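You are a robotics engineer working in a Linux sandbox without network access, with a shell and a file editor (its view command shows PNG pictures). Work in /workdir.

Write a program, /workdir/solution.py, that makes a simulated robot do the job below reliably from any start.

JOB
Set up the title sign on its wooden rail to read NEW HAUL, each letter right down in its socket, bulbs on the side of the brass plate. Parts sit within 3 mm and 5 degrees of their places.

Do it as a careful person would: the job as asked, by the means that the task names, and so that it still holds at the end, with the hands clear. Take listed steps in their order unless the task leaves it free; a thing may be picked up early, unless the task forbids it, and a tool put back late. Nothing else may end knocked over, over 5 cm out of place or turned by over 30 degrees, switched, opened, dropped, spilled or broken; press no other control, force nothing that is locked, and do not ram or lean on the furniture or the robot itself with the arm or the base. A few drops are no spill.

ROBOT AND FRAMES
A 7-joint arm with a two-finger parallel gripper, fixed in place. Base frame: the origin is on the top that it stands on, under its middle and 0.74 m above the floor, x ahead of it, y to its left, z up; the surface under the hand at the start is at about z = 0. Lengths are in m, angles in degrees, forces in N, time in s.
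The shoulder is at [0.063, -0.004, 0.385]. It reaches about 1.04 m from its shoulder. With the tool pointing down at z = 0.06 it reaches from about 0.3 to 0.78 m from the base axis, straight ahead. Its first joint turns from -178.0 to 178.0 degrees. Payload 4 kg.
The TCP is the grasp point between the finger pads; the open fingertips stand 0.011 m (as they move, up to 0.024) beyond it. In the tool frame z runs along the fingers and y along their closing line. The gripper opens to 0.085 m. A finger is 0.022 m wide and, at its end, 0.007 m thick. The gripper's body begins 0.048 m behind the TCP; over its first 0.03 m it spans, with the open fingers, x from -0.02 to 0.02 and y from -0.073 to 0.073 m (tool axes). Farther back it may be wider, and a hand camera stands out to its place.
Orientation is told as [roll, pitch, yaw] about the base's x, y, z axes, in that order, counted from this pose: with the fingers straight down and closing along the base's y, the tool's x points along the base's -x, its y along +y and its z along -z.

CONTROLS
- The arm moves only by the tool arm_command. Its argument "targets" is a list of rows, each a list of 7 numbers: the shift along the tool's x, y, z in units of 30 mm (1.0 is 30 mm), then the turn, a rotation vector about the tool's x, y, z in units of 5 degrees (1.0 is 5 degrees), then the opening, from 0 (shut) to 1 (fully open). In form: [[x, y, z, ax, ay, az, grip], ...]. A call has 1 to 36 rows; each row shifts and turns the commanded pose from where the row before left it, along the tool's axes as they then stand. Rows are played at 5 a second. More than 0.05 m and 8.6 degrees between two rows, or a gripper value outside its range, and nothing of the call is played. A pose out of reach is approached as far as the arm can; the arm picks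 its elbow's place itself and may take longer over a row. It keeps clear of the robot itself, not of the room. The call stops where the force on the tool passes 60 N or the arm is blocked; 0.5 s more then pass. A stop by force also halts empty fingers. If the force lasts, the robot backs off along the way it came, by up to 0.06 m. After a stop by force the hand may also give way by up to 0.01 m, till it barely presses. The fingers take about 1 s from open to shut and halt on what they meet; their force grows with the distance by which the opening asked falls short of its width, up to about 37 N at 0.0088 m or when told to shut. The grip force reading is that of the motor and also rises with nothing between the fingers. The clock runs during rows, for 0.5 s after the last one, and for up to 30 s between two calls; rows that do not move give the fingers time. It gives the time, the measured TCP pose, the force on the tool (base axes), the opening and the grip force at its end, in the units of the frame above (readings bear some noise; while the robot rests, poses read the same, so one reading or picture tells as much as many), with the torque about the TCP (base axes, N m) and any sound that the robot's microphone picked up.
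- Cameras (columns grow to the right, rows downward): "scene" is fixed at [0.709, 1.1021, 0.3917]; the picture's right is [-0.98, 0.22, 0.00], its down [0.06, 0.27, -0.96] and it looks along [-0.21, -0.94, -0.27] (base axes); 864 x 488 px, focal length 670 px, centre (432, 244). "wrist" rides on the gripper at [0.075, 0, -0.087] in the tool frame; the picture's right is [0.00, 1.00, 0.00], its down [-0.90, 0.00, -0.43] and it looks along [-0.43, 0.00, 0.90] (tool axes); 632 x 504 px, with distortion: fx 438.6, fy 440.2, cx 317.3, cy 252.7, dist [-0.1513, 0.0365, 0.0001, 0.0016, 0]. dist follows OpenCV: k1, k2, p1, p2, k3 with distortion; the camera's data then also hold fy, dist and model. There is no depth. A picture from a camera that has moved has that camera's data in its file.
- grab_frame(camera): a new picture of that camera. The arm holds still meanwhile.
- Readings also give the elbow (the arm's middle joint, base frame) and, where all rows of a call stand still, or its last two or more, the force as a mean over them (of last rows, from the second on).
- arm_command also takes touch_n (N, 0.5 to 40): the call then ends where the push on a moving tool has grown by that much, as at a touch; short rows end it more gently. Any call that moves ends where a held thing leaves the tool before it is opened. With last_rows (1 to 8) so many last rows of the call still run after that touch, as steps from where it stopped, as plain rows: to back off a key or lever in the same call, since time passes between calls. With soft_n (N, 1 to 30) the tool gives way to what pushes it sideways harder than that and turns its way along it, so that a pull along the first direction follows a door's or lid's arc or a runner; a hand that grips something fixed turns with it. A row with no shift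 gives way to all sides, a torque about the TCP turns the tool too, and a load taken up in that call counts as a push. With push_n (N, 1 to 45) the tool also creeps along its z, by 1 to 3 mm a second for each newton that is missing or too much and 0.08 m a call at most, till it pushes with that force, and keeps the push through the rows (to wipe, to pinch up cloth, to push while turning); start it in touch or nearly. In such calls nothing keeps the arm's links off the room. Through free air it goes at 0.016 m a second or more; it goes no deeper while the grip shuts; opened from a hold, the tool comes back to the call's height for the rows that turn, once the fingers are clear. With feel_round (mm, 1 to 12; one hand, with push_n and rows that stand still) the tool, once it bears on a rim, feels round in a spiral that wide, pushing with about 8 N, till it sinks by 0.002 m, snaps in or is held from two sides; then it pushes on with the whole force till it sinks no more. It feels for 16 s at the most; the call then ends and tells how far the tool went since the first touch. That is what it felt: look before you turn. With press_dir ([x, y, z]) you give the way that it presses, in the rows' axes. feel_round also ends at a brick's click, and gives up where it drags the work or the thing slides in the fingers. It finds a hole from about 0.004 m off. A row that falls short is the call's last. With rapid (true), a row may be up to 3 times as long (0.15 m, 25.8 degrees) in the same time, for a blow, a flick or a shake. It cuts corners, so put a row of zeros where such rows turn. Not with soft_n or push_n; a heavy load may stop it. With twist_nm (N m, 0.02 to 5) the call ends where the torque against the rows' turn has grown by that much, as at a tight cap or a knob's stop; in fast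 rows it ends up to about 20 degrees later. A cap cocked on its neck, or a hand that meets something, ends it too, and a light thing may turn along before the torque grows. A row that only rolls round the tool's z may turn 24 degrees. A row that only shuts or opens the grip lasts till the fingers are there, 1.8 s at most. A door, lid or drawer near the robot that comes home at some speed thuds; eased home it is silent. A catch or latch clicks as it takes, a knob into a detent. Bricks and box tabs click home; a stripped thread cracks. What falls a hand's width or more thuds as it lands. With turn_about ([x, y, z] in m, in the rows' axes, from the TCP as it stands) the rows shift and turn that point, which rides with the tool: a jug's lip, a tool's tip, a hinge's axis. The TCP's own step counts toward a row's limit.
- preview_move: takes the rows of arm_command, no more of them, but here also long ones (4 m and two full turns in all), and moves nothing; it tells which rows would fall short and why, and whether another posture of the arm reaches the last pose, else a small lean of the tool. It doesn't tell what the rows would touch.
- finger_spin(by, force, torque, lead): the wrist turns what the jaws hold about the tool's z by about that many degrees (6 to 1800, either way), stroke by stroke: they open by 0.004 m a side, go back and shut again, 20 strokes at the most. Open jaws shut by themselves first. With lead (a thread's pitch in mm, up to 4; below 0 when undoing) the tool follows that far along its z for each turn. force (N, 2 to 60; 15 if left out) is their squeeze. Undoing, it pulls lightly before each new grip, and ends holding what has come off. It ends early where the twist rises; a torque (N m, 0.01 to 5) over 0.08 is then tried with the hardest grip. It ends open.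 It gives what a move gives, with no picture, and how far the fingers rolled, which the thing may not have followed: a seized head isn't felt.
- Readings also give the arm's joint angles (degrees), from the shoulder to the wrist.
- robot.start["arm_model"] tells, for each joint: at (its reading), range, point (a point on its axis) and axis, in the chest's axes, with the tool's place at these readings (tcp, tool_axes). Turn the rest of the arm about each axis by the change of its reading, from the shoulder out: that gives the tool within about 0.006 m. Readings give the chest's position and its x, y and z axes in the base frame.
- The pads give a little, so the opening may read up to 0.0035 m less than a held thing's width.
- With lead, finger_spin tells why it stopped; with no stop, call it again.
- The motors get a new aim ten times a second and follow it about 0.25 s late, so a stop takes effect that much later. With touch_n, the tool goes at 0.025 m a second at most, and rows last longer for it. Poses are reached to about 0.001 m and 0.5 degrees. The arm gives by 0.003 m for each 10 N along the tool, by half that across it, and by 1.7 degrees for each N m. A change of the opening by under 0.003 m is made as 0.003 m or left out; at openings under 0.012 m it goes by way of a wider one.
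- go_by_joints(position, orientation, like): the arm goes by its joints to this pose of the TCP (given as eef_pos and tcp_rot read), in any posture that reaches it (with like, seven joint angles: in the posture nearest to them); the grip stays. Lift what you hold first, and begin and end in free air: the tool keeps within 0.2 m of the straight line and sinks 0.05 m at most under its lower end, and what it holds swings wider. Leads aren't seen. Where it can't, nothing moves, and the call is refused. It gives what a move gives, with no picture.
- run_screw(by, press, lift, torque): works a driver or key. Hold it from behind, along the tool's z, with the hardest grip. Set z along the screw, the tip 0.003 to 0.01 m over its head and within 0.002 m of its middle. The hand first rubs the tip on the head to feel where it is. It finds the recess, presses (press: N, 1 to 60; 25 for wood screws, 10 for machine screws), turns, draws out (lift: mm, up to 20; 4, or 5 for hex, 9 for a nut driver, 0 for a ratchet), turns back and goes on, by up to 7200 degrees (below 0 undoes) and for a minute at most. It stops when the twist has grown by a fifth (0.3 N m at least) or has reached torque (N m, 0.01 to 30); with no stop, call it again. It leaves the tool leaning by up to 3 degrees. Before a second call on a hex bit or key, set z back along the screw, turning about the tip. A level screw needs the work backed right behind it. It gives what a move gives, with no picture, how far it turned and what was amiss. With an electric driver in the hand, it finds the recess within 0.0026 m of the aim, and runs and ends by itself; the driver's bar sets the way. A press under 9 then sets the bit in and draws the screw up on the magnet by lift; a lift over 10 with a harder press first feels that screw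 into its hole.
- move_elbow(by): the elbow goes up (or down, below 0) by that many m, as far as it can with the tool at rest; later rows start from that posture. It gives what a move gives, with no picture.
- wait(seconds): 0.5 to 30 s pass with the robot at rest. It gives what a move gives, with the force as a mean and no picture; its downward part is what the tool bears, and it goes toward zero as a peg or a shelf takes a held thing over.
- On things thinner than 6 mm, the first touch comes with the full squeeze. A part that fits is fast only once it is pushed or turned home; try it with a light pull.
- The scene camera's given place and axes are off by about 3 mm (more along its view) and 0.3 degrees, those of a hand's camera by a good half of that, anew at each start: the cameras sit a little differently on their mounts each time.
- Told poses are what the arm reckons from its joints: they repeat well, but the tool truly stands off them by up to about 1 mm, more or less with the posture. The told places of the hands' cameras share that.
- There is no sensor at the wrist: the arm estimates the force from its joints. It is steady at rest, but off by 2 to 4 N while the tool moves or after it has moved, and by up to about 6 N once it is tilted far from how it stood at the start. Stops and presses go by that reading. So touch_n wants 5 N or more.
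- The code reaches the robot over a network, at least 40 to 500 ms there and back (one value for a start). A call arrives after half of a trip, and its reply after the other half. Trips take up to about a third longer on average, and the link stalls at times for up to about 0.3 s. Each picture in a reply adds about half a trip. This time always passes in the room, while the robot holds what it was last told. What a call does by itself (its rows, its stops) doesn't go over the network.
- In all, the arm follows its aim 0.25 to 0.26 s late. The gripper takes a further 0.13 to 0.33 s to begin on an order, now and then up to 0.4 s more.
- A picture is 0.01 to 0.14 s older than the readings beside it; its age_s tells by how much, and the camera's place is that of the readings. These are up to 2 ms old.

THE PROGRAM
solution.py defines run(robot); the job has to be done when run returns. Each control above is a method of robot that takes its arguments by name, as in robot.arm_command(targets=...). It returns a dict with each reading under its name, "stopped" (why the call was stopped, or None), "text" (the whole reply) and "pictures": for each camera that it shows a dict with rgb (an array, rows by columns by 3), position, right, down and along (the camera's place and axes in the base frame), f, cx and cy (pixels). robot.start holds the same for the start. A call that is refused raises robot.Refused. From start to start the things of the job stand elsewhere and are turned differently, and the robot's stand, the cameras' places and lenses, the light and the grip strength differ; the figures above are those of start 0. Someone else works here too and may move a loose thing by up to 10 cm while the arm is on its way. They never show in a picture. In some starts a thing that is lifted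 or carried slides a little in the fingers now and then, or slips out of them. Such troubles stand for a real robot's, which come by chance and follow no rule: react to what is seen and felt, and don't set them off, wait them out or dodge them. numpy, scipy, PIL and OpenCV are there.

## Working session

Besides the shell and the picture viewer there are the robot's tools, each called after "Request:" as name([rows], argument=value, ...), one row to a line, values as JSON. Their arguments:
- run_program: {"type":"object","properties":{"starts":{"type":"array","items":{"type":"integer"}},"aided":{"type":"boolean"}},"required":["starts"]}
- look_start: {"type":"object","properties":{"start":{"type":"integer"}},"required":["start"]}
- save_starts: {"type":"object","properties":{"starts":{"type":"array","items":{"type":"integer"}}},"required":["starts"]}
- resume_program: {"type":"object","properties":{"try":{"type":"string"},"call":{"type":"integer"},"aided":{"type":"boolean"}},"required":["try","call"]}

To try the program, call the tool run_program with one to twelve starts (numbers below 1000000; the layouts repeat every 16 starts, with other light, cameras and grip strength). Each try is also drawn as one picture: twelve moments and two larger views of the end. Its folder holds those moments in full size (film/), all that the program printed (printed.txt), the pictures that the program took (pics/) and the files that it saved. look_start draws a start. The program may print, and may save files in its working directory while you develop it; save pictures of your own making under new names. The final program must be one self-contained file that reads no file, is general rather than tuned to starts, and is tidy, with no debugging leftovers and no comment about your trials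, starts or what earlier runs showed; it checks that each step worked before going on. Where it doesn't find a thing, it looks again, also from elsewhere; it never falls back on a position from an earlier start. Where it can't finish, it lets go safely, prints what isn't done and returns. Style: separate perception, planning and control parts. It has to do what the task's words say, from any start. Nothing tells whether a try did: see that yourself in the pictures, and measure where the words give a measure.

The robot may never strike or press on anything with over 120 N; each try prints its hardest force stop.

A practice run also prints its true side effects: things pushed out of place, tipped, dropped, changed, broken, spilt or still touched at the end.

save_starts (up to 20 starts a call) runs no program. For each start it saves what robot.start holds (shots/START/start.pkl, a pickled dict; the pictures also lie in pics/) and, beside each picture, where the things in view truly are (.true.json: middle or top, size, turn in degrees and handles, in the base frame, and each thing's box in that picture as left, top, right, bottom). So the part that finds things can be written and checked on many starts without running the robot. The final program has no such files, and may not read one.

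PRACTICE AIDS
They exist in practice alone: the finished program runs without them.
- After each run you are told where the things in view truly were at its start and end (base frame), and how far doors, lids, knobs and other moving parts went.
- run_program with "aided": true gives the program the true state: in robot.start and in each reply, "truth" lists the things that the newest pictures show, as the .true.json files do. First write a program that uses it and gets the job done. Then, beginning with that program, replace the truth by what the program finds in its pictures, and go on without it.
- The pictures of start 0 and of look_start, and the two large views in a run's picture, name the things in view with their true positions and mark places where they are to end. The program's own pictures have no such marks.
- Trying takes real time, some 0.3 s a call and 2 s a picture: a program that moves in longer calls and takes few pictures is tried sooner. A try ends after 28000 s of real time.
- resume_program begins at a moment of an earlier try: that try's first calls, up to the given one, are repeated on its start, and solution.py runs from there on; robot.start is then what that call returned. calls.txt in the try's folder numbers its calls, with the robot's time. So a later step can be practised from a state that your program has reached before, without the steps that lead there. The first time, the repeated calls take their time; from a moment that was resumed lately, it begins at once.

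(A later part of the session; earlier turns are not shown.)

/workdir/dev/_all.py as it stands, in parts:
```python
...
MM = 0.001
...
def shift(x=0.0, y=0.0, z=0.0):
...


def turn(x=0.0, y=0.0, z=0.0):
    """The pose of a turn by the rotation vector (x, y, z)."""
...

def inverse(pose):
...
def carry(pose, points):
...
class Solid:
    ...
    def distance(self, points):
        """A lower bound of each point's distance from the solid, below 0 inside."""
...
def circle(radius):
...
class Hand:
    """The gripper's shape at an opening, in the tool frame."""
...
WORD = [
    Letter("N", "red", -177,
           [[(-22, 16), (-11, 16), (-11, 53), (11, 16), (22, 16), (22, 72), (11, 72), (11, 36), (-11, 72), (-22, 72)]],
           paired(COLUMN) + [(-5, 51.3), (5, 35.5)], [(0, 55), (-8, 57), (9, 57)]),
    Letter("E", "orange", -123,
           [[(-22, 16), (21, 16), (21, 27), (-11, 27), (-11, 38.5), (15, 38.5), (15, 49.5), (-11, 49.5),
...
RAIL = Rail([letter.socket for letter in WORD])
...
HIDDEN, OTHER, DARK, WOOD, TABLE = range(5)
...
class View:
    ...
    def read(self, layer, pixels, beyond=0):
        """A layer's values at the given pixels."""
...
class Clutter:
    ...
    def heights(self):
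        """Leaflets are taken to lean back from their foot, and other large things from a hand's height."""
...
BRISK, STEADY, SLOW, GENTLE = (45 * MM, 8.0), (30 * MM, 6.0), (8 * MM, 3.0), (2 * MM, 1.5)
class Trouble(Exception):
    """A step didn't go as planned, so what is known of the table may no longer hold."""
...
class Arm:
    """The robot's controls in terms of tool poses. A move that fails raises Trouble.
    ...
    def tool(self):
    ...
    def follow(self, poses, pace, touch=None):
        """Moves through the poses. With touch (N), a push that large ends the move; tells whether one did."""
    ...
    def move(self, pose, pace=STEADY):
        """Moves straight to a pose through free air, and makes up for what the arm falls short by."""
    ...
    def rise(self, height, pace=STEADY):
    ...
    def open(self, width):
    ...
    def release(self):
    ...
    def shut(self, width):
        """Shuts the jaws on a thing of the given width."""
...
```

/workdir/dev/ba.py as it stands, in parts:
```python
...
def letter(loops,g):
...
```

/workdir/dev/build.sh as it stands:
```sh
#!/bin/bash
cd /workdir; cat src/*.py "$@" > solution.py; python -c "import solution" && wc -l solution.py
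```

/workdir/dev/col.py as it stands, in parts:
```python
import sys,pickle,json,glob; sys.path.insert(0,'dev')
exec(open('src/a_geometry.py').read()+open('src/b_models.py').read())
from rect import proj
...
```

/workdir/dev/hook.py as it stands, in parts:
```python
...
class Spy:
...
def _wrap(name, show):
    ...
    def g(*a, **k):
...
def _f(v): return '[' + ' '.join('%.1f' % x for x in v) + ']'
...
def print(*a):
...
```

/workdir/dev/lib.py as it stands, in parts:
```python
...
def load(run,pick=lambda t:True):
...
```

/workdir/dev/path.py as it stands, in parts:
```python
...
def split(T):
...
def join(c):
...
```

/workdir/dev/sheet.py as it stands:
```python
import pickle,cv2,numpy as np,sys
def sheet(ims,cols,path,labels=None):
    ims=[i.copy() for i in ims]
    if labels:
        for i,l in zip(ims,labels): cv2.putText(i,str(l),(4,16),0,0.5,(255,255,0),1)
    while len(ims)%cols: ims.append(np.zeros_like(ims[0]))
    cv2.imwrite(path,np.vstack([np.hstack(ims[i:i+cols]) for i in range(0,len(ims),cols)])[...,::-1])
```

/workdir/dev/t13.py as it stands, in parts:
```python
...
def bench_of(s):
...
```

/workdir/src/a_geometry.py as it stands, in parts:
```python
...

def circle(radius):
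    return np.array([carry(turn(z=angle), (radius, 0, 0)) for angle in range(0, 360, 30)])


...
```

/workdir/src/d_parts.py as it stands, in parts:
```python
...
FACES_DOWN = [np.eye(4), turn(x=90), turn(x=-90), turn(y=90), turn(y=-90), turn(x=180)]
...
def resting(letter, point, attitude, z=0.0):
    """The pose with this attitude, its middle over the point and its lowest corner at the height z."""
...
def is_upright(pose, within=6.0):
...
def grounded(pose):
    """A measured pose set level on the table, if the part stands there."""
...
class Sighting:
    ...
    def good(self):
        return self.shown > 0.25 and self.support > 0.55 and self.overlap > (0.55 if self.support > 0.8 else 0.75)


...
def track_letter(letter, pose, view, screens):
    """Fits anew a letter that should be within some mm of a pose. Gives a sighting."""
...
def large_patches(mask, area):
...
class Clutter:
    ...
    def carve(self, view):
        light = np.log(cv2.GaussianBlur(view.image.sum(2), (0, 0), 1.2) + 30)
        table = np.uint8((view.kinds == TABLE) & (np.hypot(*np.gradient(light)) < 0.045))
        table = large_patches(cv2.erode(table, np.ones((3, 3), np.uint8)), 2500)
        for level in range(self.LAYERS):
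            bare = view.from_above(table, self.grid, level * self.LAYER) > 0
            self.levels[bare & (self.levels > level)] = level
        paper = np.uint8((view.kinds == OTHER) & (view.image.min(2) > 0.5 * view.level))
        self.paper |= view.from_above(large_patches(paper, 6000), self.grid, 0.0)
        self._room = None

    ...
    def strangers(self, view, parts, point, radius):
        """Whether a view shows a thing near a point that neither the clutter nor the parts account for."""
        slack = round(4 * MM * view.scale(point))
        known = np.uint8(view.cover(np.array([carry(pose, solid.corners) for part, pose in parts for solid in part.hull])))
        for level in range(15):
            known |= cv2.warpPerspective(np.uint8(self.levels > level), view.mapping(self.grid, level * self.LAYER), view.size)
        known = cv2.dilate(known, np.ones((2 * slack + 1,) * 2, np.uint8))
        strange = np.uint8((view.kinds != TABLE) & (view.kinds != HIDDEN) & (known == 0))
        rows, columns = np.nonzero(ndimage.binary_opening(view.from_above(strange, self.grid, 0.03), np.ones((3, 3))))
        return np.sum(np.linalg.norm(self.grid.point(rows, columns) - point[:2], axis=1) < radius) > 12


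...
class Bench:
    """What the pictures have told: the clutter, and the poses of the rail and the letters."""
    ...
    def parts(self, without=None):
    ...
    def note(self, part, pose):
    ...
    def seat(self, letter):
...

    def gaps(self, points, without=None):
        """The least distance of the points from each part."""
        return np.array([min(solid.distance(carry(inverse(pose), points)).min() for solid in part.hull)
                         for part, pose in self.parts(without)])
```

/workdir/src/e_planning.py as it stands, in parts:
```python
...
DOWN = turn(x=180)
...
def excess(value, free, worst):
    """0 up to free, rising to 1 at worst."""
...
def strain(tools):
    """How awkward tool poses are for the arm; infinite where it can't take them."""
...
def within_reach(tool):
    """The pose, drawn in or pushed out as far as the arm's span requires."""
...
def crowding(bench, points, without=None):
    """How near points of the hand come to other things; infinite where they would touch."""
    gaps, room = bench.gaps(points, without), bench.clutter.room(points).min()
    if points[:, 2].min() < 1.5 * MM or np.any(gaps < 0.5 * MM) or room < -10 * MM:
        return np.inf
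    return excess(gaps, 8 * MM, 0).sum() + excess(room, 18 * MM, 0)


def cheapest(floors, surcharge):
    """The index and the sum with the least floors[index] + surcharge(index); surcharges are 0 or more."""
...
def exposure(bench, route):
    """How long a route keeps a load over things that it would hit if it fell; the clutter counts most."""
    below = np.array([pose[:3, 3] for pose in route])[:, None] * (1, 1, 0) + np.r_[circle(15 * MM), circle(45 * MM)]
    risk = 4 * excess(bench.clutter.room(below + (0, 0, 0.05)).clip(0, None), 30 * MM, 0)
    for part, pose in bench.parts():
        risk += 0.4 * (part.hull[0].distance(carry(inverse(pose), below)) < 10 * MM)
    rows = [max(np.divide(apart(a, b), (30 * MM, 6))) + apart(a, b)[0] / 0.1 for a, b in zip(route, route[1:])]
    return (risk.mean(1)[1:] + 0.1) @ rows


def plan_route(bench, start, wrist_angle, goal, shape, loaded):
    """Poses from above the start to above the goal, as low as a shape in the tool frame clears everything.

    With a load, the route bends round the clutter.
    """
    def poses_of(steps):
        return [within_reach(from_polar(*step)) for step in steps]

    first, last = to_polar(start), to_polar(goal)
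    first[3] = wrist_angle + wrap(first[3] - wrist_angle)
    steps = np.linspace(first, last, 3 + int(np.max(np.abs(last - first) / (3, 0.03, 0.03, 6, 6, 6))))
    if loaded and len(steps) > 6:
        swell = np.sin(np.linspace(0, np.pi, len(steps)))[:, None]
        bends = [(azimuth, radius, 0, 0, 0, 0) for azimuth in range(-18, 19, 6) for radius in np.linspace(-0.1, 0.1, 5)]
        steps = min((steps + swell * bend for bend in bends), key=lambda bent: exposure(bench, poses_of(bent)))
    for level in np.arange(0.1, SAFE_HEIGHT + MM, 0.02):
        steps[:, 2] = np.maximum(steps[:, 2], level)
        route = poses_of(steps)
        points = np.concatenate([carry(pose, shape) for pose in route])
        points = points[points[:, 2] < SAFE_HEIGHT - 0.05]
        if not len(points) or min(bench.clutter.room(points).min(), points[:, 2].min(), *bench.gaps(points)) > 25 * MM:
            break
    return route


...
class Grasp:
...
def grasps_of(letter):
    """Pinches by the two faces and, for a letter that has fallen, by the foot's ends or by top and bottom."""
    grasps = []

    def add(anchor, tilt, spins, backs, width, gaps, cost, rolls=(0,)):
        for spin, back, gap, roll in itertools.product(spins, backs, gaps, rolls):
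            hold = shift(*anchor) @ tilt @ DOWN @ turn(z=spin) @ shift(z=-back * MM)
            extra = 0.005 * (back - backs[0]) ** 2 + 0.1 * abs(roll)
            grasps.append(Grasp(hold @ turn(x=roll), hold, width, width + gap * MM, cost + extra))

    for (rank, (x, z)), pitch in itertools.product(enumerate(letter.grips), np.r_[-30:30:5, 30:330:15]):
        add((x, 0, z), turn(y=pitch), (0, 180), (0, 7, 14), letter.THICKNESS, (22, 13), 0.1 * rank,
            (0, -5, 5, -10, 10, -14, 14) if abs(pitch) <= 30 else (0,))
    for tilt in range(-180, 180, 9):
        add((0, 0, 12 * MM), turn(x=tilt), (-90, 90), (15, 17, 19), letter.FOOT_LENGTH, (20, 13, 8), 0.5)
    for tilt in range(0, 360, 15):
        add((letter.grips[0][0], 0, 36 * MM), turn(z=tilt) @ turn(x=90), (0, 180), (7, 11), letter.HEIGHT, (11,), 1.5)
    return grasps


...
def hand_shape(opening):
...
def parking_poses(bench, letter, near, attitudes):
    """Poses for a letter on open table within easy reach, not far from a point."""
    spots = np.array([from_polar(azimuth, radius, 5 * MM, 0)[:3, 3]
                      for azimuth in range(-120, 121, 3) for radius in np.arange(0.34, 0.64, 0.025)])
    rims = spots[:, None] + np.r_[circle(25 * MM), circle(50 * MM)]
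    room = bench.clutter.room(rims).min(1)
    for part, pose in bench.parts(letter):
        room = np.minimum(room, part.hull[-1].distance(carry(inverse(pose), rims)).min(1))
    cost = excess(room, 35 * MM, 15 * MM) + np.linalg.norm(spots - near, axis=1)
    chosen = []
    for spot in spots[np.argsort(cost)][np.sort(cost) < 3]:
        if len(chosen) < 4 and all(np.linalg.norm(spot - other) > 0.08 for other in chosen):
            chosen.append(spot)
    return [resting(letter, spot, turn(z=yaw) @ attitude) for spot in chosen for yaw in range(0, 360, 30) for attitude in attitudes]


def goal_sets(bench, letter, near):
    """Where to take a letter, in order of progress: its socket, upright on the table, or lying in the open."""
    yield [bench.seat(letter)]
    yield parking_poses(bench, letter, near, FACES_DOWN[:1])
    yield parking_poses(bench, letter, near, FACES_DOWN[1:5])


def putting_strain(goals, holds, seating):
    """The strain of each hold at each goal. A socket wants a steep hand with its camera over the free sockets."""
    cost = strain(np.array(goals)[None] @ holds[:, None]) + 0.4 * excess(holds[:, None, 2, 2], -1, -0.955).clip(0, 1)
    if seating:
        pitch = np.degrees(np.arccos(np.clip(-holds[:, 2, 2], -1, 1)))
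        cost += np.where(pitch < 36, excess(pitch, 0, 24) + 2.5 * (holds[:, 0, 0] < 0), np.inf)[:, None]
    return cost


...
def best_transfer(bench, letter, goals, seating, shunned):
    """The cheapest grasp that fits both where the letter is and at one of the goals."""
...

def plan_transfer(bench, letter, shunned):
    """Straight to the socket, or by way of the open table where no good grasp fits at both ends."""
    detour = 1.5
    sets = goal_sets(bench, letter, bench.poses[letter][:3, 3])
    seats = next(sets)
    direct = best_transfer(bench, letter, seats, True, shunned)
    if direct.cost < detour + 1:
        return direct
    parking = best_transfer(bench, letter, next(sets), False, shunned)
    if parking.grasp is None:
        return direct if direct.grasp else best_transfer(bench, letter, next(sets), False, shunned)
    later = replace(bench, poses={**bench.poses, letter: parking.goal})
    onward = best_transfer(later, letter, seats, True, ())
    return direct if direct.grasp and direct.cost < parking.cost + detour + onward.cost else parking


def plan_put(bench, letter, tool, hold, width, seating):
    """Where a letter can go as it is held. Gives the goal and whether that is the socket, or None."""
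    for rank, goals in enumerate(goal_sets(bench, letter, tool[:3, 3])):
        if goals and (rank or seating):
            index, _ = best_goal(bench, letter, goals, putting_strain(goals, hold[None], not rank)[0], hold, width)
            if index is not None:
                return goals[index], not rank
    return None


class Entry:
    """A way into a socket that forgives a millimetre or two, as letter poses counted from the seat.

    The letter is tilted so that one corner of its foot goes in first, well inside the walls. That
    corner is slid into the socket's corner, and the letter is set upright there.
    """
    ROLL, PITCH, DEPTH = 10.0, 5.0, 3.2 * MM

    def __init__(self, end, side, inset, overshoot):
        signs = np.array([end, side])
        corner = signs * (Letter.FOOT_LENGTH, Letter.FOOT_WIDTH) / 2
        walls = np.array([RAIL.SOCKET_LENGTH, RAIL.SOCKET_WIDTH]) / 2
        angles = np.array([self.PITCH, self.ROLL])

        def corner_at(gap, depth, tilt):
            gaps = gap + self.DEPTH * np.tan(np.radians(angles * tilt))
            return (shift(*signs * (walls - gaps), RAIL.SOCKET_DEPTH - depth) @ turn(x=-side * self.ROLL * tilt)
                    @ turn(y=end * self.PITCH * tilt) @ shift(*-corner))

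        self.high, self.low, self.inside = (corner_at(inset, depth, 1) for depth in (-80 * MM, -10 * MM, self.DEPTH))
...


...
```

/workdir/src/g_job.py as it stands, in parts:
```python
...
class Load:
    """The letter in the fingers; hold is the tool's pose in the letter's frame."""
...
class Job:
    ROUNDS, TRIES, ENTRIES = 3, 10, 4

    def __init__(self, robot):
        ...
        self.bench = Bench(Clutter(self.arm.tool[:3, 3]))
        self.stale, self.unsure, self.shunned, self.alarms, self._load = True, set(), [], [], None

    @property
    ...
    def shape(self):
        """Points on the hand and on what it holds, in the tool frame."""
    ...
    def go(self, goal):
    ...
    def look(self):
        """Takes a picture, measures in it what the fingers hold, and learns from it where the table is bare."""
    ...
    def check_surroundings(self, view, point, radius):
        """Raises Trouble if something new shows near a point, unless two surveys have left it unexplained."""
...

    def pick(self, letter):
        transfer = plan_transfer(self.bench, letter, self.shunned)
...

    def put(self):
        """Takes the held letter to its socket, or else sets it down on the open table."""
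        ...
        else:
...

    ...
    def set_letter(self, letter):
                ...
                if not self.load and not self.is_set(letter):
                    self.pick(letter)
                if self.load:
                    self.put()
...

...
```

```bash
cd /workdir && python - <<'E'
p='src/d_parts.py'; s=open(p).read()
s=s.replace("return self.shown > 0.25 and self.support > 0.55 and self.overlap > (0.55 if self.support > 0.8 else 0.75)",
"""\"\"\"Edges that fit very well make up for a colour that is lost in glare.\"\"\"
        return self.shown > 0.25 and self.support > 0.55 and self.overlap > np.interp(self.support, (0.72, 0.9), (0.75, 0.25))""")
s=s.replace('''        table = np.uint8((view.kinds == TABLE) & (np.hypot(*np.gradient(light)) < 0.045))
        table = large_patches(cv2.erode(table, np.ones((3, 3), np.uint8)), 2500)
''','''        table = (view.kinds == TABLE) & (np.hypot(*np.gradient(light)) < 0.045) & (view.image.max(2) > 0.57 * view.level)
        table = large_patches(cv2.erode(np.uint8(table), np.ones((3, 3), np.uint8)), (0.07 * view.focal / view.eye[2]) ** 2)
''')
s=s.replace("strange = np.uint8((view.kinds != TABLE) & (view.kinds != HIDDEN) & (known == 0))","strange = np.uint8(~np.isin(view.kinds, (TABLE, DARK, HIDDEN)) & (known == 0))")
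old=s[s.index("    def gaps(self"):]
new='''    def gaps(self, points, without=None):
        """The distance of each point from each part; the first axis counts the parts."""
        return np.array([np.min([solid.distance(carry(inverse(pose), points)) for solid in part.hull], axis=0)
                         for part, pose in self.parts(without)]).reshape(-1, *points.shape[:-1])

    def room(self, points, without=None):
        """The distance of each point from the nearest part or clutter."""
        return np.minimum(self.clutter.room(points), self.gaps(points, without).min(0, initial=np.inf))
'''
s=s.replace(old,new)
open(p,'w').write(s)

p='src/e_planning.py'; s=open(p).read()
s=s.replace("gaps, room = bench.gaps(points, without), bench.clutter.room(points).min()","gaps, room = bench.gaps(points, without).min(1), bench.clutter.room(points).min()")
s=s.replace('''    for part, pose in bench.parts():
        risk += 0.4 * (part.hull[0].distance(carry(inverse(pose), below)) < 10 * MM)
''','''    risk += 0.4 * (bench.gaps(below) < 10 * MM).sum(0)
''')
s=s.replace("min(bench.clutter.room(points).min(), points[:, 2].min(), *bench.gaps(points)) > 25 * MM","min(bench.room(points).min(), points[:, 2].min()) > 25 * MM")
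s=s.replace('''    room = bench.clutter.room(rims).min(1)
    for part, pose in bench.parts(letter):
        room = np.minimum(room, part.hull[-1].distance(carry(inverse(pose), rims)).min(1))
    cost = excess(room, 35 * MM, 15 * MM)''','''    cost = excess(bench.room(rims, letter).min(1), 35 * MM, 15 * MM)''')
s=s.replace('''class Entry:''','''def is_tight(bench, letter, grasp):
    """Whether the hand would all but touch something as it takes a letter."""
    return crowding(bench, carry(bench.poses[letter] @ grasp.approach, hand_shape(grasp.opening))) > 0.5


def plan_drag(bench, letter):
    """How to draw a fallen letter into the open with the shut fingertips on its foot.

    Gives the tool's pose in the letter's frame and the shift along the table, or None.
    """
    pose, foot = bench.poses[letter], letter.foot
    face, centre = np.argmax(foot.normals @ pose[2, :3]), foot.corners.mean(0)
    spot = carry(pose, centre + foot.normals[face] * (foot.levels[face] - foot.normals[face] @ centre))
    outline = carry(pose, letter.corners) + (0, 0, 8 * MM)
    about = np.r_[outline[::3], spot + circle(30 * MM), spot + circle(55 * MM)]
    moves = np.concatenate([np.zeros((1, 3))] + [circle(length) for length in np.arange(0.02, 0.13, 0.02)])
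    cramp = (excess(bench.room(about + moves[:, None], letter).clip(0, None), 35 * MM, 0).mean(1)
             + 0.2 * excess(np.abs(np.linalg.norm((spot + moves)[:, :2], axis=1) - 0.52), 0.15, 0.3))
    ways = np.linspace(0, 1, 9)[:, None, None] * moves
    least = bench.room(outline + ways[:, :, None], letter).min(2)
    useful = (least.min(0) > min(least[0, 0] - 2 * MM, 5 * MM)) & (cramp < cramp[0] - 0.02)
    presses = np.array([shift(*spot) @ lean @ turn(z=spin) @ DOWN @ shift(z=-Hand(0).tip) for spin in range(0, 360, 30)
                        for lean in [np.eye(4)] + [turn(*axis) for size in (15, 30) for axis in circle(size)[::2]]])
    for index in sorted(np.flatnonzero(useful), key=lambda index: cramp[index] + 0.5 * np.linalg.norm(moves[index]))[:6]:
        floors = strain(presses) + strain(shift(*moves[index]) @ presses) + 4 * (1 + presses[:, 2, 2])
        best, cost = cheapest(floors, lambda each: crowding(
            bench, (carry(presses[each], hand_shape(0)) + ways[::2, index, None]).reshape(-1, 3), letter))
        if cost < 3:
            return inverse(pose) @ presses[best], moves[index]
    return None


class Entry:''')
open(p,'w').write(s)

p='src/g_job.py'; s=open(p).read()
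old=s[s.index("    def pick(self"):s.index("    def put(self")]
new='''    def take(self, letter):
        """Picks a letter up; one that has fallen into a tight place is first drawn out of it."""
        transfer, pose = plan_transfer(self.bench, letter, self.shunned), self.bench.poses[letter]
        tight = transfer.grasp is None or is_tight(self.bench, letter, transfer.grasp)
        drag = plan_drag(self.bench, letter) if tight and not is_upright(pose) and self.drags[letter] < self.DRAGS else None
        if drag:
            self.drag(letter, *drag)
        elif transfer.grasp:
            self.pick(letter, transfer.grasp, transfer.seating)
        else:
            raise Trouble("the hand has no room to take it")

    def close_in(self, letter, approach, opening):
        """Brings the hand over a pose given in a letter's frame, looking twice on the way. Gives that pose."""
        self.go(shift(z=0.1) @ self.bench.poses[letter] @ approach)
        self.arm.open(opening)
        for height in (0.05, 0.045):
            view = self.look()
            sighting = track_letter(letter, self.bench.poses[letter], view, self.bench.parts(letter))
            if not sighting.good:
                raise Trouble("it is not where it was")
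            self.bench.note(letter, grounded(sighting.pose))
            self.check_surroundings(view, sighting.pose[:3, 3], 0.13)
            self.arm.move(shift(z=height) @ self.bench.poses[letter] @ approach)
        return self.bench.poses[letter] @ approach

    def drag(self, letter, press, move):
        self.drags[letter] += 1
        target = self.close_in(letter, press, 0)
        if self.arm.follow([shift(z=10 * MM) @ target], SLOW, touch=9):
            raise Trouble("the fingers met something on their way down")
        if not self.arm.follow([shift(z=-12 * MM) @ target], GENTLE, touch=6):
            raise Trouble("the fingertips found no hold on it")
        pressed = shift(z=-2.5 * MM) @ self.arm.tool
        self.unsure.add(letter)
        self.arm.follow([pressed, shift(*move) @ pressed], SLOW)
        self.bench.note(letter, shift(*move) @ self.bench.poses[letter])
        self.arm.rise(0.06, SLOW)

    def pick(self, letter, grasp, seating):
        self.shunned.append(self.bench.poses[letter] @ grasp.approach)
        if self.arm.follow([self.close_in(letter, grasp.approach, grasp.opening)], SLOW, touch=9):
            raise Trouble("the fingers met something on their way down")
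        self.arm.shut(grasp.width)
        hold = inverse(self.bench.poses.pop(letter)) @ self.arm.tool @ inverse(grasp.approach) @ grasp.hold
        self._load = Load(letter, hold, seating)
        self.arm.rise(0.04, SLOW)
        self.look()
        self.shunned.pop()

'''
s=s.replace(old,new)
s=s.replace("                    self.pick(letter)\n","                    self.take(letter)\n")
s=s.replace("ROUNDS, TRIES, ENTRIES = 3, 10, 4","ROUNDS, TRIES, ENTRIES, DRAGS = 3, 10, 4, 5")
s=s.replace("        self.stale, self.unsure, self.shunned, self.alarms, self._load = True, set(), [], [], None\n","        self.stale, self.unsure, self._load = True, set(), None\n        self.shunned, self.alarms, self.drags = [], [], dict.fromkeys(WORD, 0)\n")
open(p,'w').write(s)
E
cat > dev/t19.py <<'E'
from lib import *
from t13 import bench_of
import copy
rng=np.random.default_rng(int(sys.argv[1])); stats={}
for s in (0,1,8,9,13,15):
    b0=bench_of(s)
    for k in range(12):
        n=rng.integers(7); l=WORD[n]; b=Bench(copy.deepcopy(b0.clutter),dict(b0.poses))
        for m in WORD[:n]: b.note(m,b.seat(m))
        b.poses.pop(l)
        while True:
            p=carry(b.poses[RAIL],(rng.uniform(-.22,.22),rng.uniform(-.12,.13),0)); f=rng.choice([1,1,1,2,2,2,3,4])
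            P=resting(l,p,turn(z=rng.uniform(0,360))@FACES_DOWN[f]); pts=carry(P,np.concatenate([np.linspace(a,c,5) for a,c in l.edges]))
            r=b.room(pts).min()
            if 0<r<(0.004 if k%3 else 1): break
        b.note(l,P); txt=''; t0=time.time(); drags=0
        for step in range(7):
            t=plan_transfer(b,l,[]); tight=t.grasp is None or is_tight(b,l,t.grasp)
            d=plan_drag(b,l) if tight and not is_upright(b.poses[l]) and drags<5 else None
            if d: drags+=1; txt+=' drag%.0f'%(np.linalg.norm(d[1])*1e3); b.note(l,shift(*d[1])@b.poses[l])
            elif t.grasp:
                txt+=' %s%s(w%.0f,%.1f)'%('seat' if t.seating else 'stand' if is_upright(t.goal) else 'lay','!' if tight else '',t.grasp.width*1e3,t.cost)
                if t.seating: break
                b.note(l,t.goal)
            else: txt+=' NONE'; break
        if 'NONE' in txt or '!' in txt or step>2 or '-v' in sys.argv: print(s,l.name,f,'at',np.round(carry(inverse(b.poses[RAIL]),p)[:2]*1e3),'r%.2f'%np.hypot(*p[:2]),txt,'%.0fs'%(time.time()-t0),flush=True)
        key=' '.join(x.split('(')[0].rstrip('0123456789') for x in txt.split()); stats[key]=stats.get(key,0)+1
print(stats)
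E
timeout 570 python dev/t19.py 0
```

```text
0 U 2 at [-101. -110.] r0.77  lay(w48,0.9) lay(w48,0.9) stand(w48,1.6) seat(w18,0.2) 1s
0 E 1 at [-213.   69.] r0.92  NONE 1s
0 H 4 at [-69. 129.] r0.81  drag20 drag60 lay!(w18,1.9) lay(w18,0.5) lay(w18,0.5) lay(w18,0.5) lay(w18,0.5) 6s
0 N 1 at [167.  83.] r0.58  NONE 1s
0 H 4 at [ -7. 105.] r0.74  lay(w18,0.5) lay(w18,0.5) lay(w18,0.5) lay(w18,0.5) lay(w18,0.5) lay(w18,0.5) lay(w18,0.5) 4s
0 N 2 at [-106.  -81.] r0.78  lay(w48,0.9) lay(w48,0.9) stand(w48,1.6) seat(w18,1.8) 2s
0 U 2 at [166. 104.] r0.60  stand!(w48,3.9) seat(w18,0.8) 1s
0 U 1 at [-78. 112.] r0.81  lay(w72,2.2) lay(w48,0.9) lay(w48,0.9) lay(w48,0.9) lay(w48,0.9) lay(w48,0.9) stand(w48,3.7) 2s
0 A 4 at [-18.  69.] r0.74  lay(w18,0.7) lay(w18,0.6) lay(w18,0.6) lay(w18,0.6) lay(w18,0.6) lay(w18,0.6) lay(w18,0.6) 3s
0 H 4 at [-217.   60.] r0.92  drag40 lay!(w18,2.5) lay(w18,0.5) lay(w18,0.5) lay(w18,0.5) lay(w18,0.5) lay(w18,0.5) 5s
0 A 2 at [-182.   64.] r0.89  drag100 lay(w48,0.9) lay(w48,0.9) lay(w48,0.9) lay(w48,0.9) lay(w48,0.9) lay(w48,0.9) 3s
0 U 2 at [  56. -101.] r0.62  lay(w72,2.1) lay(w48,0.9) lay(w48,0.9) lay(w48,0.9) lay(w48,0.9) lay(w48,0.9) lay(w48,0.9) 2s
1 A 1 at [-144.   86.] r0.74  lay(w48,0.9) lay(w48,0.9) stand!(w48,3.2) seat(w18,0.0) 2s
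1 W 4 at [ 57. -64.] r0.49  drag80 lay(w72,2.1) stand(w18,2.4) seat(w18,0.0) 3s
1 E 2 at [  26. -115.] r0.50  drag40 stand!(w48,1.9) seat(w18,0.2) 2s
1 W 3 at [-212.  -88.] r0.74  lay(w18,0.5) lay(w18,0.5) lay(w18,0.5) stand(w18,0.8) seat(w18,0.0) 2s
1 E 1 at [-178.  -85.] r0.71  lay(w72,2.1) lay(w48,0.9) lay(w48,0.9) stand(w48,0.9) seat(w18,0.0) 2s
1 H 1 at [-213.  -79.] r0.74  lay(w48,0.9) lay(w48,0.9) stand!(w48,3.2) seat(w18,0.0) 2s
1 E 3 at [-195.  -61.] r0.73  drag120 lay(w18,0.5) lay(w18,0.5) lay(w18,0.5) stand(w18,0.8) seat(w18,0.0) 3s
1 H 1 at [-148.  -98.] r0.67  lay(w48,0.9) lay(w48,0.9) stand!(w48,3.2) seat(w18,0.0) 2s
1 W 4 at [138. -85.] r0.41  drag40 stand!(w18,2.3) seat(w18,0.2) 2s
8 L 2 at [  11. -113.] r0.51  lay(w48,0.9) lay(w48,0.9) lay(w48,0.9) lay(w48,0.9) lay(w48,0.9) lay(w48,0.9) lay(w48,0.9) 3s
8 L 4 at [170.  53.] r0.45  drag60 lay(w72,2.1) lay(w18,1.8) lay(w18,1.4) lay(w18,1.4) lay(w18,1.4) lay(w18,1.4) 4s
8 E 1 at [-53. 112.] r0.66  lay(w48,0.9) lay(w48,0.9) stand(w48,0.9) seat(w18,0.2) 2s
8 N 3 at [  0. -58.] r0.54  drag120 drag40 stand(w18,1.1) seat(w18,0.7) 2s
8 W 3 at [-177.  -75.] r0.71  lay(w18,0.8) lay(w18,0.5) lay(w18,0.5) lay(w18,0.5) stand(w18,0.6) seat(w18,0.2) 2s
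8 E 1 at [-203.  -66.] r0.73  drag40 lay(w48,0.9) lay(w48,0.9) stand(w48,2.0) seat(w18,0.0) 2s
8 H 1 at [ 168. -105.] r0.37  drag20 drag60 lay(w48,0.9) lay(w48,0.9) lay(w48,0.9) lay(w48,0.9) lay(w48,0.9) 4s
8 A 2 at [161. -86.] r0.38  drag60 lay(w48,0.9) lay(w48,0.9) lay(w48,0.9) lay(w48,0.9) lay(w48,0.9) lay(w48,0.9) 4s
8 H 1 at [-28.  90.] r0.63  drag60 lay(w48,0.9) stand(w48,0.9) seat(w18,1.1) 2s
8 L 2 at [220. -57.] r0.34  drag80 stand!(w48,3.0) seat(w18,1.9) 3s
9 E 1 at [214.  92.] r0.51  lay(w48,0.9) stand!(w48,5.2) seat(w18,0.2) 1s
9 N 1 at [-108.  122.] r0.78  drag20 drag20 lay(w48,1.1) lay(w48,0.9) lay(w48,0.9) lay(w48,0.9) lay(w48,0.9) 5s
9 L 4 at [-198.   58.] r0.83  drag120 lay(w18,1.4) lay(w18,1.4) lay(w18,1.4) lay(w18,1.4) lay(w18,1.4) lay(w18,1.4) 4s
9 A 1 at [119.  81.] r0.57  drag60 lay(w48,0.9) stand(w48,2.7) seat(w18,0.3) 2s
9 H 1 at [214. -79.] r0.40  lay(w48,1.1) stand!(w48,5.2) seat(w18,0.3) 2s
9 L 2 at [-29. 120.] r0.71  drag40 lay(w48,0.9) stand(w48,1.0) seat(w18,0.3) 3s
13 L 4 at [-179.   71.] r0.76  lay(w72,2.6) lay(w18,1.4) lay(w18,1.4) lay(w18,1.4) lay(w18,1.4) lay(w18,1.4) lay(w18,1.4) 4s
13 N 3 at [70. 58.] r0.55  NONE 2s
13 A 3 at [-134.   58.] r0.72  drag60 lay!(w72,2.5) stand(w18,0.5) seat(w18,0.1) 3s
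13 L 4 at [169.  51.] r0.47  drag100 NONE 3s
13 A 2 at [-175.   72.] r0.76  drag60 lay(w48,1.4) lay(w48,0.9) lay(w48,0.9) lay(w48,0.9) lay(w48,0.9) lay(w48,0.9) 4s
13 N 1 at [-218.   71.] r0.80  lay!(w48,1.7) stand(w48,1.0) seat(w18,0.3) 2s
13 E 1 at [212. -85.] r0.35  drag20 stand!(w48,3.6) seat(w18,0.2) 3s
13 W 4 at [-66.  60.] r0.66  drag20 lay!(w18,1.7) lay(w18,0.6) lay(w18,0.6) lay(w18,0.6) lay(w18,0.6) lay(w18,0.6) 5s
13 A 2 at [138.  75.] r0.51  drag20 drag20 stand!(w48,4.0) seat(w18,0.2) 3s
13 L 2 at [-18.  97.] r0.64  lay!(w48,1.9) lay(w48,0.9) stand(w48,0.9) seat(w18,0.5) 2s
13 U 2 at [-124. -113.] r0.64  drag80 lay(w48,1.1) stand(w48,0.9) seat(w18,0.7) 2s
15 W 1 at [-121.  -78.] r0.65  lay(w72,2.3) lay(w48,0.9) lay(w48,0.9) stand(w48,1.3) seat(w18,0.1) 2s
15 L 3 at [-28. -39.] r0.58  drag60 stand!(w18,4.4) seat(w18,0.3) 3s
15 A 2 at [106.  79.] r0.54  lay(w48,0.9) lay(w48,0.9) stand(w48,1.4) seat(w18,0.2) 2s
15 A 1 at [-110.  -75.] r0.65  drag100 lay(w48,1.1) lay(w48,0.9) lay(w48,0.9) lay(w48,0.9) lay(w48,0.9) lay(w48,0.9) 4s
15 N 2 at [-89.  85.] r0.70  drag40 lay(w48,1.1) stand(w48,0.9) seat(w18,0.6) 3s
15 A 2 at [153. -78.] r0.41  drag40 drag20 stand!(w48,2.9) seat(w18,0.8) 5s
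15 N 2 at [-78.  88.] r0.69  drag40 lay!(w72,3.5) stand(w48,0.9) seat(w18,0.3) 3s
15 L 3 at [124. -96.] r0.42  drag80 lay(w18,0.7) stand(w18,2.1) seat(w18,0.6) 3s
15 A 1 at [-93. 128.] r0.73  lay(w48,0.9) lay(w48,0.9) lay(w48,0.9) stand(w48,1.3) seat(w18,0.1) 2s
15 A 1 at [200. -71.] r0.37  drag80 stand!(w48,2.2) seat(w18,0.3) 3s
{'lay lay stand seat': 4, 'NONE': 3, 'drag drag lay! lay lay lay lay': 1, 'lay lay lay lay lay lay lay': 5, 'stand! seat': 1, 'lay lay lay lay lay lay stand': 1, 'drag lay! lay lay lay lay lay': 2, 'drag lay lay lay lay lay lay': 6, 'lay lay stand! seat': 3, 'drag lay stand seat': 7, 'lay stand seat': 8, 'drag stand! seat': 6, 'lay lay lay stand seat': 4, 'drag lay lay lay stand seat': 1, 'drag drag stand seat': 1, 'lay lay lay lay stand seat': 1, 'drag lay lay stand seat': 1, 'drag drag lay lay lay lay lay': 2, 'stand seat': 1, 'drag stand seat': 5, 'lay stand! seat': 2, 'drag lay! stand seat': 2, 'drag NONE': 1, 'lay! stand seat': 1, 'drag drag stand! seat': 2, 'lay! lay stand seat': 1}
```

```bash
cd /workdir && python - <<'E'
p='src/e_planning.py'; s=open(p).read()
s=s.replace('''    """Pinches by the two faces and, for a letter that has fallen, by the foot's ends or by top and bottom."""''','''    """Pinches by the two faces and, for a letter that has fallen, by the foot or by top and bottom."""''')
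s=s.replace('''    for tilt in range(0, 360, 15):
        add((letter.grips''','''    for x, pitch in itertools.product((-12 * MM, 12 * MM), range(45, 316, 15)):
        add((x, 0, 12 * MM), turn(y=pitch), (0, 180), (9, 15, 19), letter.FOOT_WIDTH, (18, 10), 0.6)
    for tilt in range(0, 360, 15):
        add((letter.grips''')
old=s[s.index("def goal_sets"):s.index("def putting_strain")]
new='''def raisable(bench, letter, poses):
    """Those poses of a lying letter from which the hand can well stand it up."""
    grasps = [grasp for grasp in grasps_of(letter) if abs(grasp.hold[2, 2] + np.cos(np.pi / 4)) < 0.05
              and carry(grasp.hold, hand_shape(grasp.width))[:, 2].min() > 1.5 * MM]
    holds = np.array([grasp.hold for grasp in grasps])

    def cost(pose):
        strains = strain(pose @ holds)
        return cheapest(np.where(strains < 0.4, strains, np.inf), lambda index: crowding(
            bench, carry(pose @ holds[index], hand_shape(grasps[index].opening)), letter))[1]

    return [pose for pose in poses if cost(pose) < 0.4]


def goal_sets(bench, letter, near):
    """Where to take a letter, in order of progress: its socket, upright on the table, or lying in the open."""
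    yield [bench.seat(letter)]
    yield parking_poses(bench, letter, near, FACES_DOWN[:1])
    yield raisable(bench, letter, parking_poses(bench, letter, near, FACES_DOWN[1:5]))


'''
s=s.replace(old,new)
s=s.replace("if len(chosen) < 4 and all(np.linalg.norm(spot - other) > 0.08","if len(chosen) < 6 and all(np.linalg.norm(spot - other) > 0.08")
s=s.replace("np.arange(0.34, 0.64, 0.025)","np.arange(0.39, 0.64, 0.025)")
old=s[s.index("    parking = best_transfer(bench, letter, next(sets), False, shunned)\n"):s.index("def plan_put")]
new='''    parking = best_transfer(bench, letter, next(sets), False, shunned)
    if not is_upright(bench.poses[letter]) and (parking.grasp is None or is_tight(bench, letter, parking.grasp)):
        laying = best_transfer(bench, letter, next(sets), False, shunned)
        if laying.cost < min(direct.cost, parking.cost):
            return laying
    if parking.grasp is None or direct.grasp is None:
        return parking if parking.grasp else direct
    later = replace(bench, poses={**bench.poses, letter: parking.goal})
    onward = best_transfer(later, letter, seats, True, ())
    return direct if direct.cost < parking.cost + detour + onward.cost else parking


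'''
s=s.replace(old,new)
old=s[s.index("def is_tight"):s.index("def plan_drag")]
s=s.replace(old,"")
s=s.replace("def plan_transfer",old+"def plan_transfer")
s=s.replace("for size in (15, 30) for axis","for size in (12, 25, 40) for axis")
open(p,'w').write(s)
E
sed -i "s/if 'NONE' in txt or '!' in txt or step>2/if 'NONE' in txt or '!' in txt or step>3/" dev/t19.py; timeout 570 python dev/t19.py 0
```

```text
0 E 1 at [-213.   69.] r0.92  drag20 drag20 NONE 7s
0 H 4 at [-69. 129.] r0.81  drag20 drag60 lay(w24,1.0) stand(w18,0.8) seat(w18,0.1) 10s
0 N 1 at [167.  83.] r0.58  NONE 3s
8 H 1 at [ 168. -105.] r0.37  drag20 drag60 lay(w48,0.9) stand(w48,0.9) seat(w18,0.2) 10s
8 L 2 at [220. -57.] r0.34  drag80 stand!(w48,3.0) seat(w18,1.9) 7s
9 N 1 at [-108.  122.] r0.78  drag20 drag20 lay(w48,1.1) stand(w48,0.9) seat(w18,1.2) 8s
13 L 4 at [-179.   71.] r0.76  drag40 drag20 NONE 5s
13 N 3 at [70. 58.] r0.55  NONE 3s
13 L 4 at [169.  51.] r0.47  drag100 NONE 3s
13 A 2 at [-175.   72.] r0.76  drag60 drag20 lay(w72,2.3) stand(w48,0.9) seat(w18,0.6) 7s
13 N 1 at [-218.   71.] r0.80  lay!(w48,1.7) stand(w48,0.9) seat(w18,0.5) 3s
13 A 2 at [138.  75.] r0.51  drag20 drag20 lay!(w48,1.6) stand(w48,0.9) seat(w18,0.6) 9s
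13 L 2 at [-18.  97.] r0.64  lay!(w48,1.9) stand(w48,0.9) seat(w18,1.7) 2s
15 N 2 at [-78.  88.] r0.69  drag40 lay!(w72,3.5) stand(w48,0.9) seat(w18,0.3) 5s
{'lay stand seat': 32, 'drag drag NONE': 2, 'drag drag lay stand seat': 4, 'NONE': 2, 'drag lay stand seat': 19, 'drag drag stand seat': 1, 'drag stand! seat': 1, 'stand seat': 1, 'drag stand seat': 5, 'drag NONE': 1, 'lay! stand seat': 2, 'drag drag lay! stand seat': 1, 'drag lay! stand seat': 1}
```

```bash
cd /workdir && python - <<'E'
s=open('dev/t19.py').read()
s=s.replace("else: txt+=' NONE'; break","else: txt+=' NONE'; BAD.append(([(p.name,q) for p,q in b.poses.items()],s,l.name)); break").replace("stats={}","stats={}; BAD=[]")
s+="pickle.dump(BAD,open('dev/bad.pkl','wb'))\n"
open('dev/t19.py','w').write(s)
E
timeout 570 python dev/t19.py 0 >/dev/null; cat > dev/t20.py <<'E'
from lib import *
from t13 import bench_of
P={p.name:p for p in WORD+[RAIL]}; ims=[]
for poses,s,name in pickle.load(open('dev/bad.pkl','rb')):
    b=bench_of(s); b.poses={P[n]:q for n,q in poses}; l=P[name]; g=b.clutter.grid; Z=10
    im=cv2.resize(np.uint8(255-(b.clutter.heights()>0)*50-(b.clutter.heights().clip(0,.2)/0.2*180)),None,fx=Z,fy=Z,interpolation=0); im=np.dstack([im]*3)
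    px=lambda p:np.int32((g.index(p)+.5)*Z)
    for part,pose in b.parts():
        for a,c in px(carry(pose,part.edges)): cv2.line(im,a,c,(255,0,0) if part is l else (0,0,0),1)
    c=px(b.poses[l][:3,3]); ims.append(im[c[1]-250:c[1]+250,c[0]-250:c[0]+250][::-1].copy())
    t=plan_transfer(b,l,[]); d=plan_drag(b,l)
    gs=grasps_of(l); picks=b.poses[l]@np.array([x.approach for x in gs]); ok=np.isfinite(strain(picks))
    free=[(x.width,crowding(b,carry(p,hand_shape(x.opening)))) for x,p,o in zip(gs,picks,ok) if o]
    print(s,name,t.cost,d and d[1],ok.sum(),{w:min(c for ww,c in free if ww==w) for w in set(w for w,_ in free)},[len(x) for x in goal_sets(b,l,b.poses[l][:3,3])])
sheet(ims,3,'v/a.png')
E
python dev/t20.py
```

```text
0 E inf None 36 {0.048: inf} [1, 72, 72]
0 N inf None 170 {0.048: inf, 0.07200000000000001: inf} [1, 72, 81]
13 L inf [-0.035 -0.02   0.   ] 200 {0.018000000000000002: np.float64(0.36307526607902707), 0.07200000000000001: np.float64(0.11156968306750455), 0.024: np.float64(0.7291735410690308)} [1, 72, 51]
13 N inf None 592 {0.018000000000000002: inf, 0.07200000000000001: inf, 0.024: inf} [1, 72, 65]
13 L inf None 536 {0.018000000000000002: inf, 0.07200000000000001: inf, 0.024: np.float64(0.010985203087329865)} [1, 72, 58]
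```

View /workdir/v/a.png

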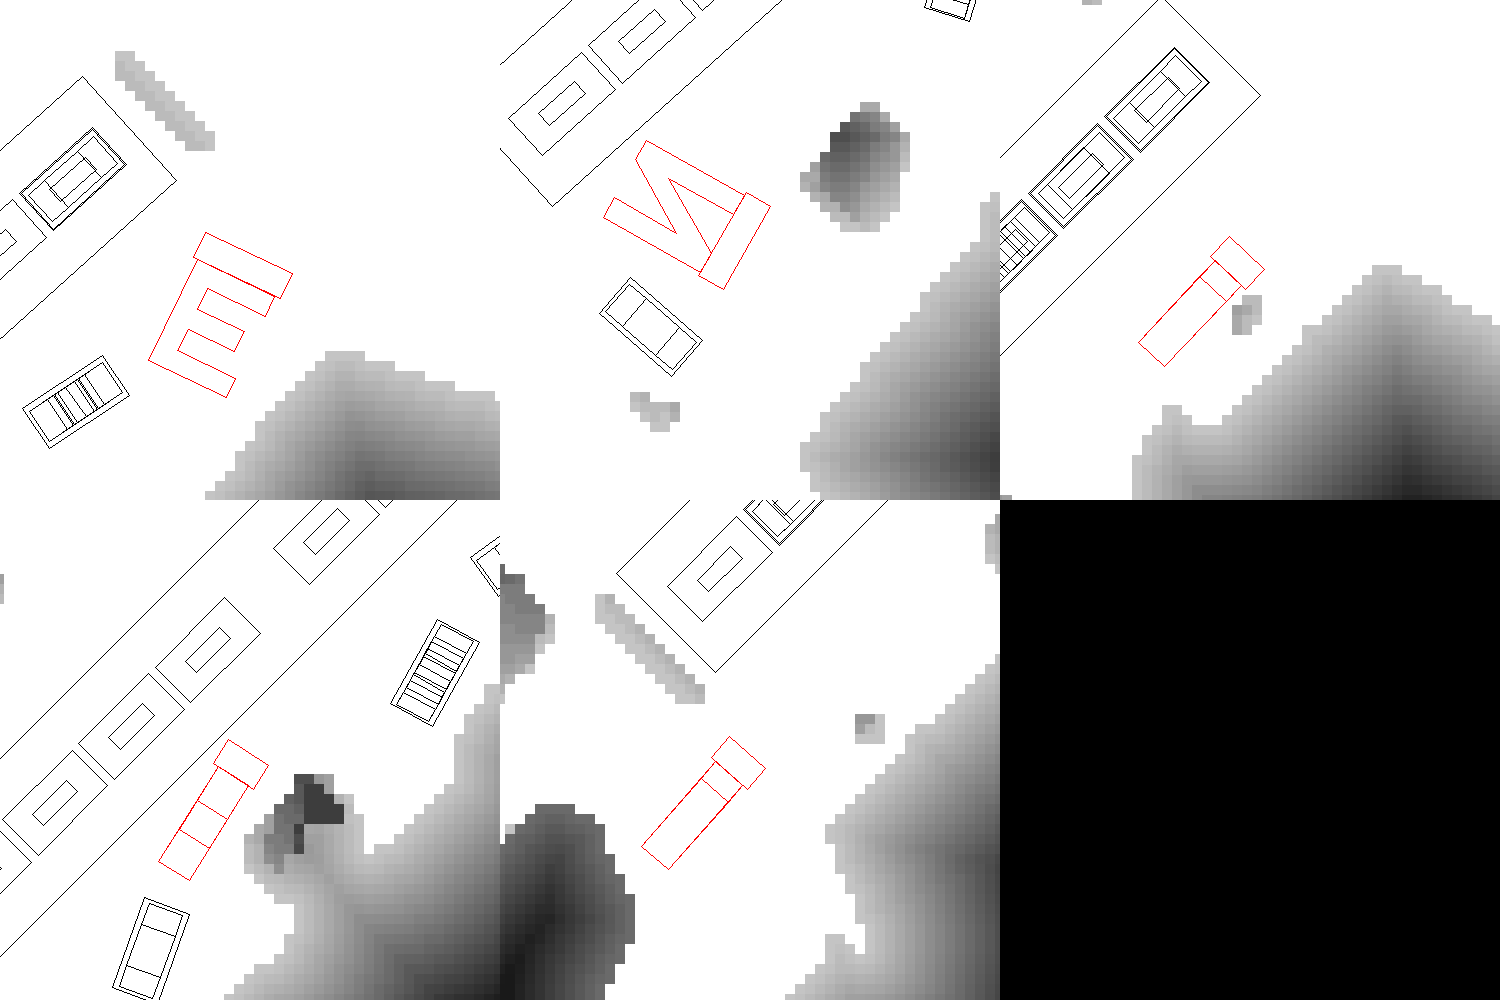

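```bash
cd /workdir && python - <<'E'
p='src/e_planning.py'; s=open(p).read()
s=s.replace("(0, 180), (9, 15, 19), letter.FOOT_WIDTH","(0, 180), (11, 16, 21), letter.FOOT_WIDTH")
s=s.replace("[circle(length) for length in np.arange(0.02, 0.13, 0.02)]","[circle(length, 15) for length in np.arange(0.02, 0.13, 0.02)]")
s=s.replace('''    useful = (least.min(0) > min(least[0, 0] - 2 * MM, 5 * MM)) & (cramp < cramp[0] - 0.02)
''','''    grazing = excess(least.min(0), min(least[0, 0], 5 * MM), min(least[0, 0], 0) - 4 * MM)
    merit = np.where((grazing < 1) & (cramp < cramp[0] - 0.02), cramp + 0.2 * grazing + 0.5 * np.linalg.norm(moves, axis=1), np.inf)
''')
s=s.replace("    for index in sorted(np.flatnonzero(useful), key=lambda index: cramp[index] + 0.5 * np.linalg.norm(moves[index]))[:6]:","    for index in np.argsort(merit)[:min(8, np.isfinite(merit).sum())]:")
s=s.replace("circle(size)[::2]","circle(size, 60)")
open(p,'w').write(s)
p='src/a_geometry.py'; s=open(p).read()
s=s.replace("def circle(radius):","def circle(radius, step=30):").replace("(radius, 0, 0)) for angle in range(0, 360, 30)","(radius, 0, 0)) for angle in range(0, 360, step)")
open(p,'w').write(s)
E
timeout 280 python dev/t19.py 0 | grep "NONE"; timeout 280 python dev/t19.py 1 | grep "NONE"
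cat > dev/drop.py <<'E'

# ---- development hook: lets go of letters in mid-air ----
_travel = Arm.travel
DROPPED = set()
def travel(self, route, goal):
    fr = sys._getframe(2)
    if self.holding and fr.f_code.co_name == 'insert':
        letter = fr.f_locals['load'].letter
        rng = np.random.default_rng(int(abs(self.tool[0, 3]) * 1e6) + WORD.index(letter))
        if letter not in DROPPED and len(DROPPED) < 4 and rng.random() < 0.7:
            DROPPED.add(letter)
            n = rng.integers(1, len(route) + 1)
            self.follow(route[:1], STEADY); self.follow(route[:n], STEADY)
            tilt = turn(*circle(rng.uniform(8, 22))[rng.integers(12)])
            pose = shift(*self.tool[:3, 3]) @ tilt @ shift(*-self.tool[:3, 3]) @ self.tool
            try: self.follow([within_reach(pose)], STEADY)
            except Trouble: pass
            if self.holding: self.release()
            raise Trouble('DROPPED')
    _travel(self, route, goal)
Arm.travel = travel
_wrap('plan_drag', lambda r, b, l: l.name + (' None' if r is None else ' move ' + _f(r[1] * 1e3)))
E
dev/build.sh dev/hook.py dev/drop.py
```

```text
0 E 1 at [-213.   69.] r0.92  drag20 drag20 NONE 7s
0 N 1 at [167.  83.] r0.58  NONE 2s
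{'lay stand seat': 32, 'drag drag NONE': 1, 'drag lay stand seat': 20, 'NONE': 1, 'drag stand seat': 8, 'drag drag stand seat': 1, 'stand seat': 2, 'drag stand! seat': 1, 'drag drag lay stand seat': 2, 'lay! stand seat': 3, 'drag lay! stand seat': 1}
1857 solution.py
```

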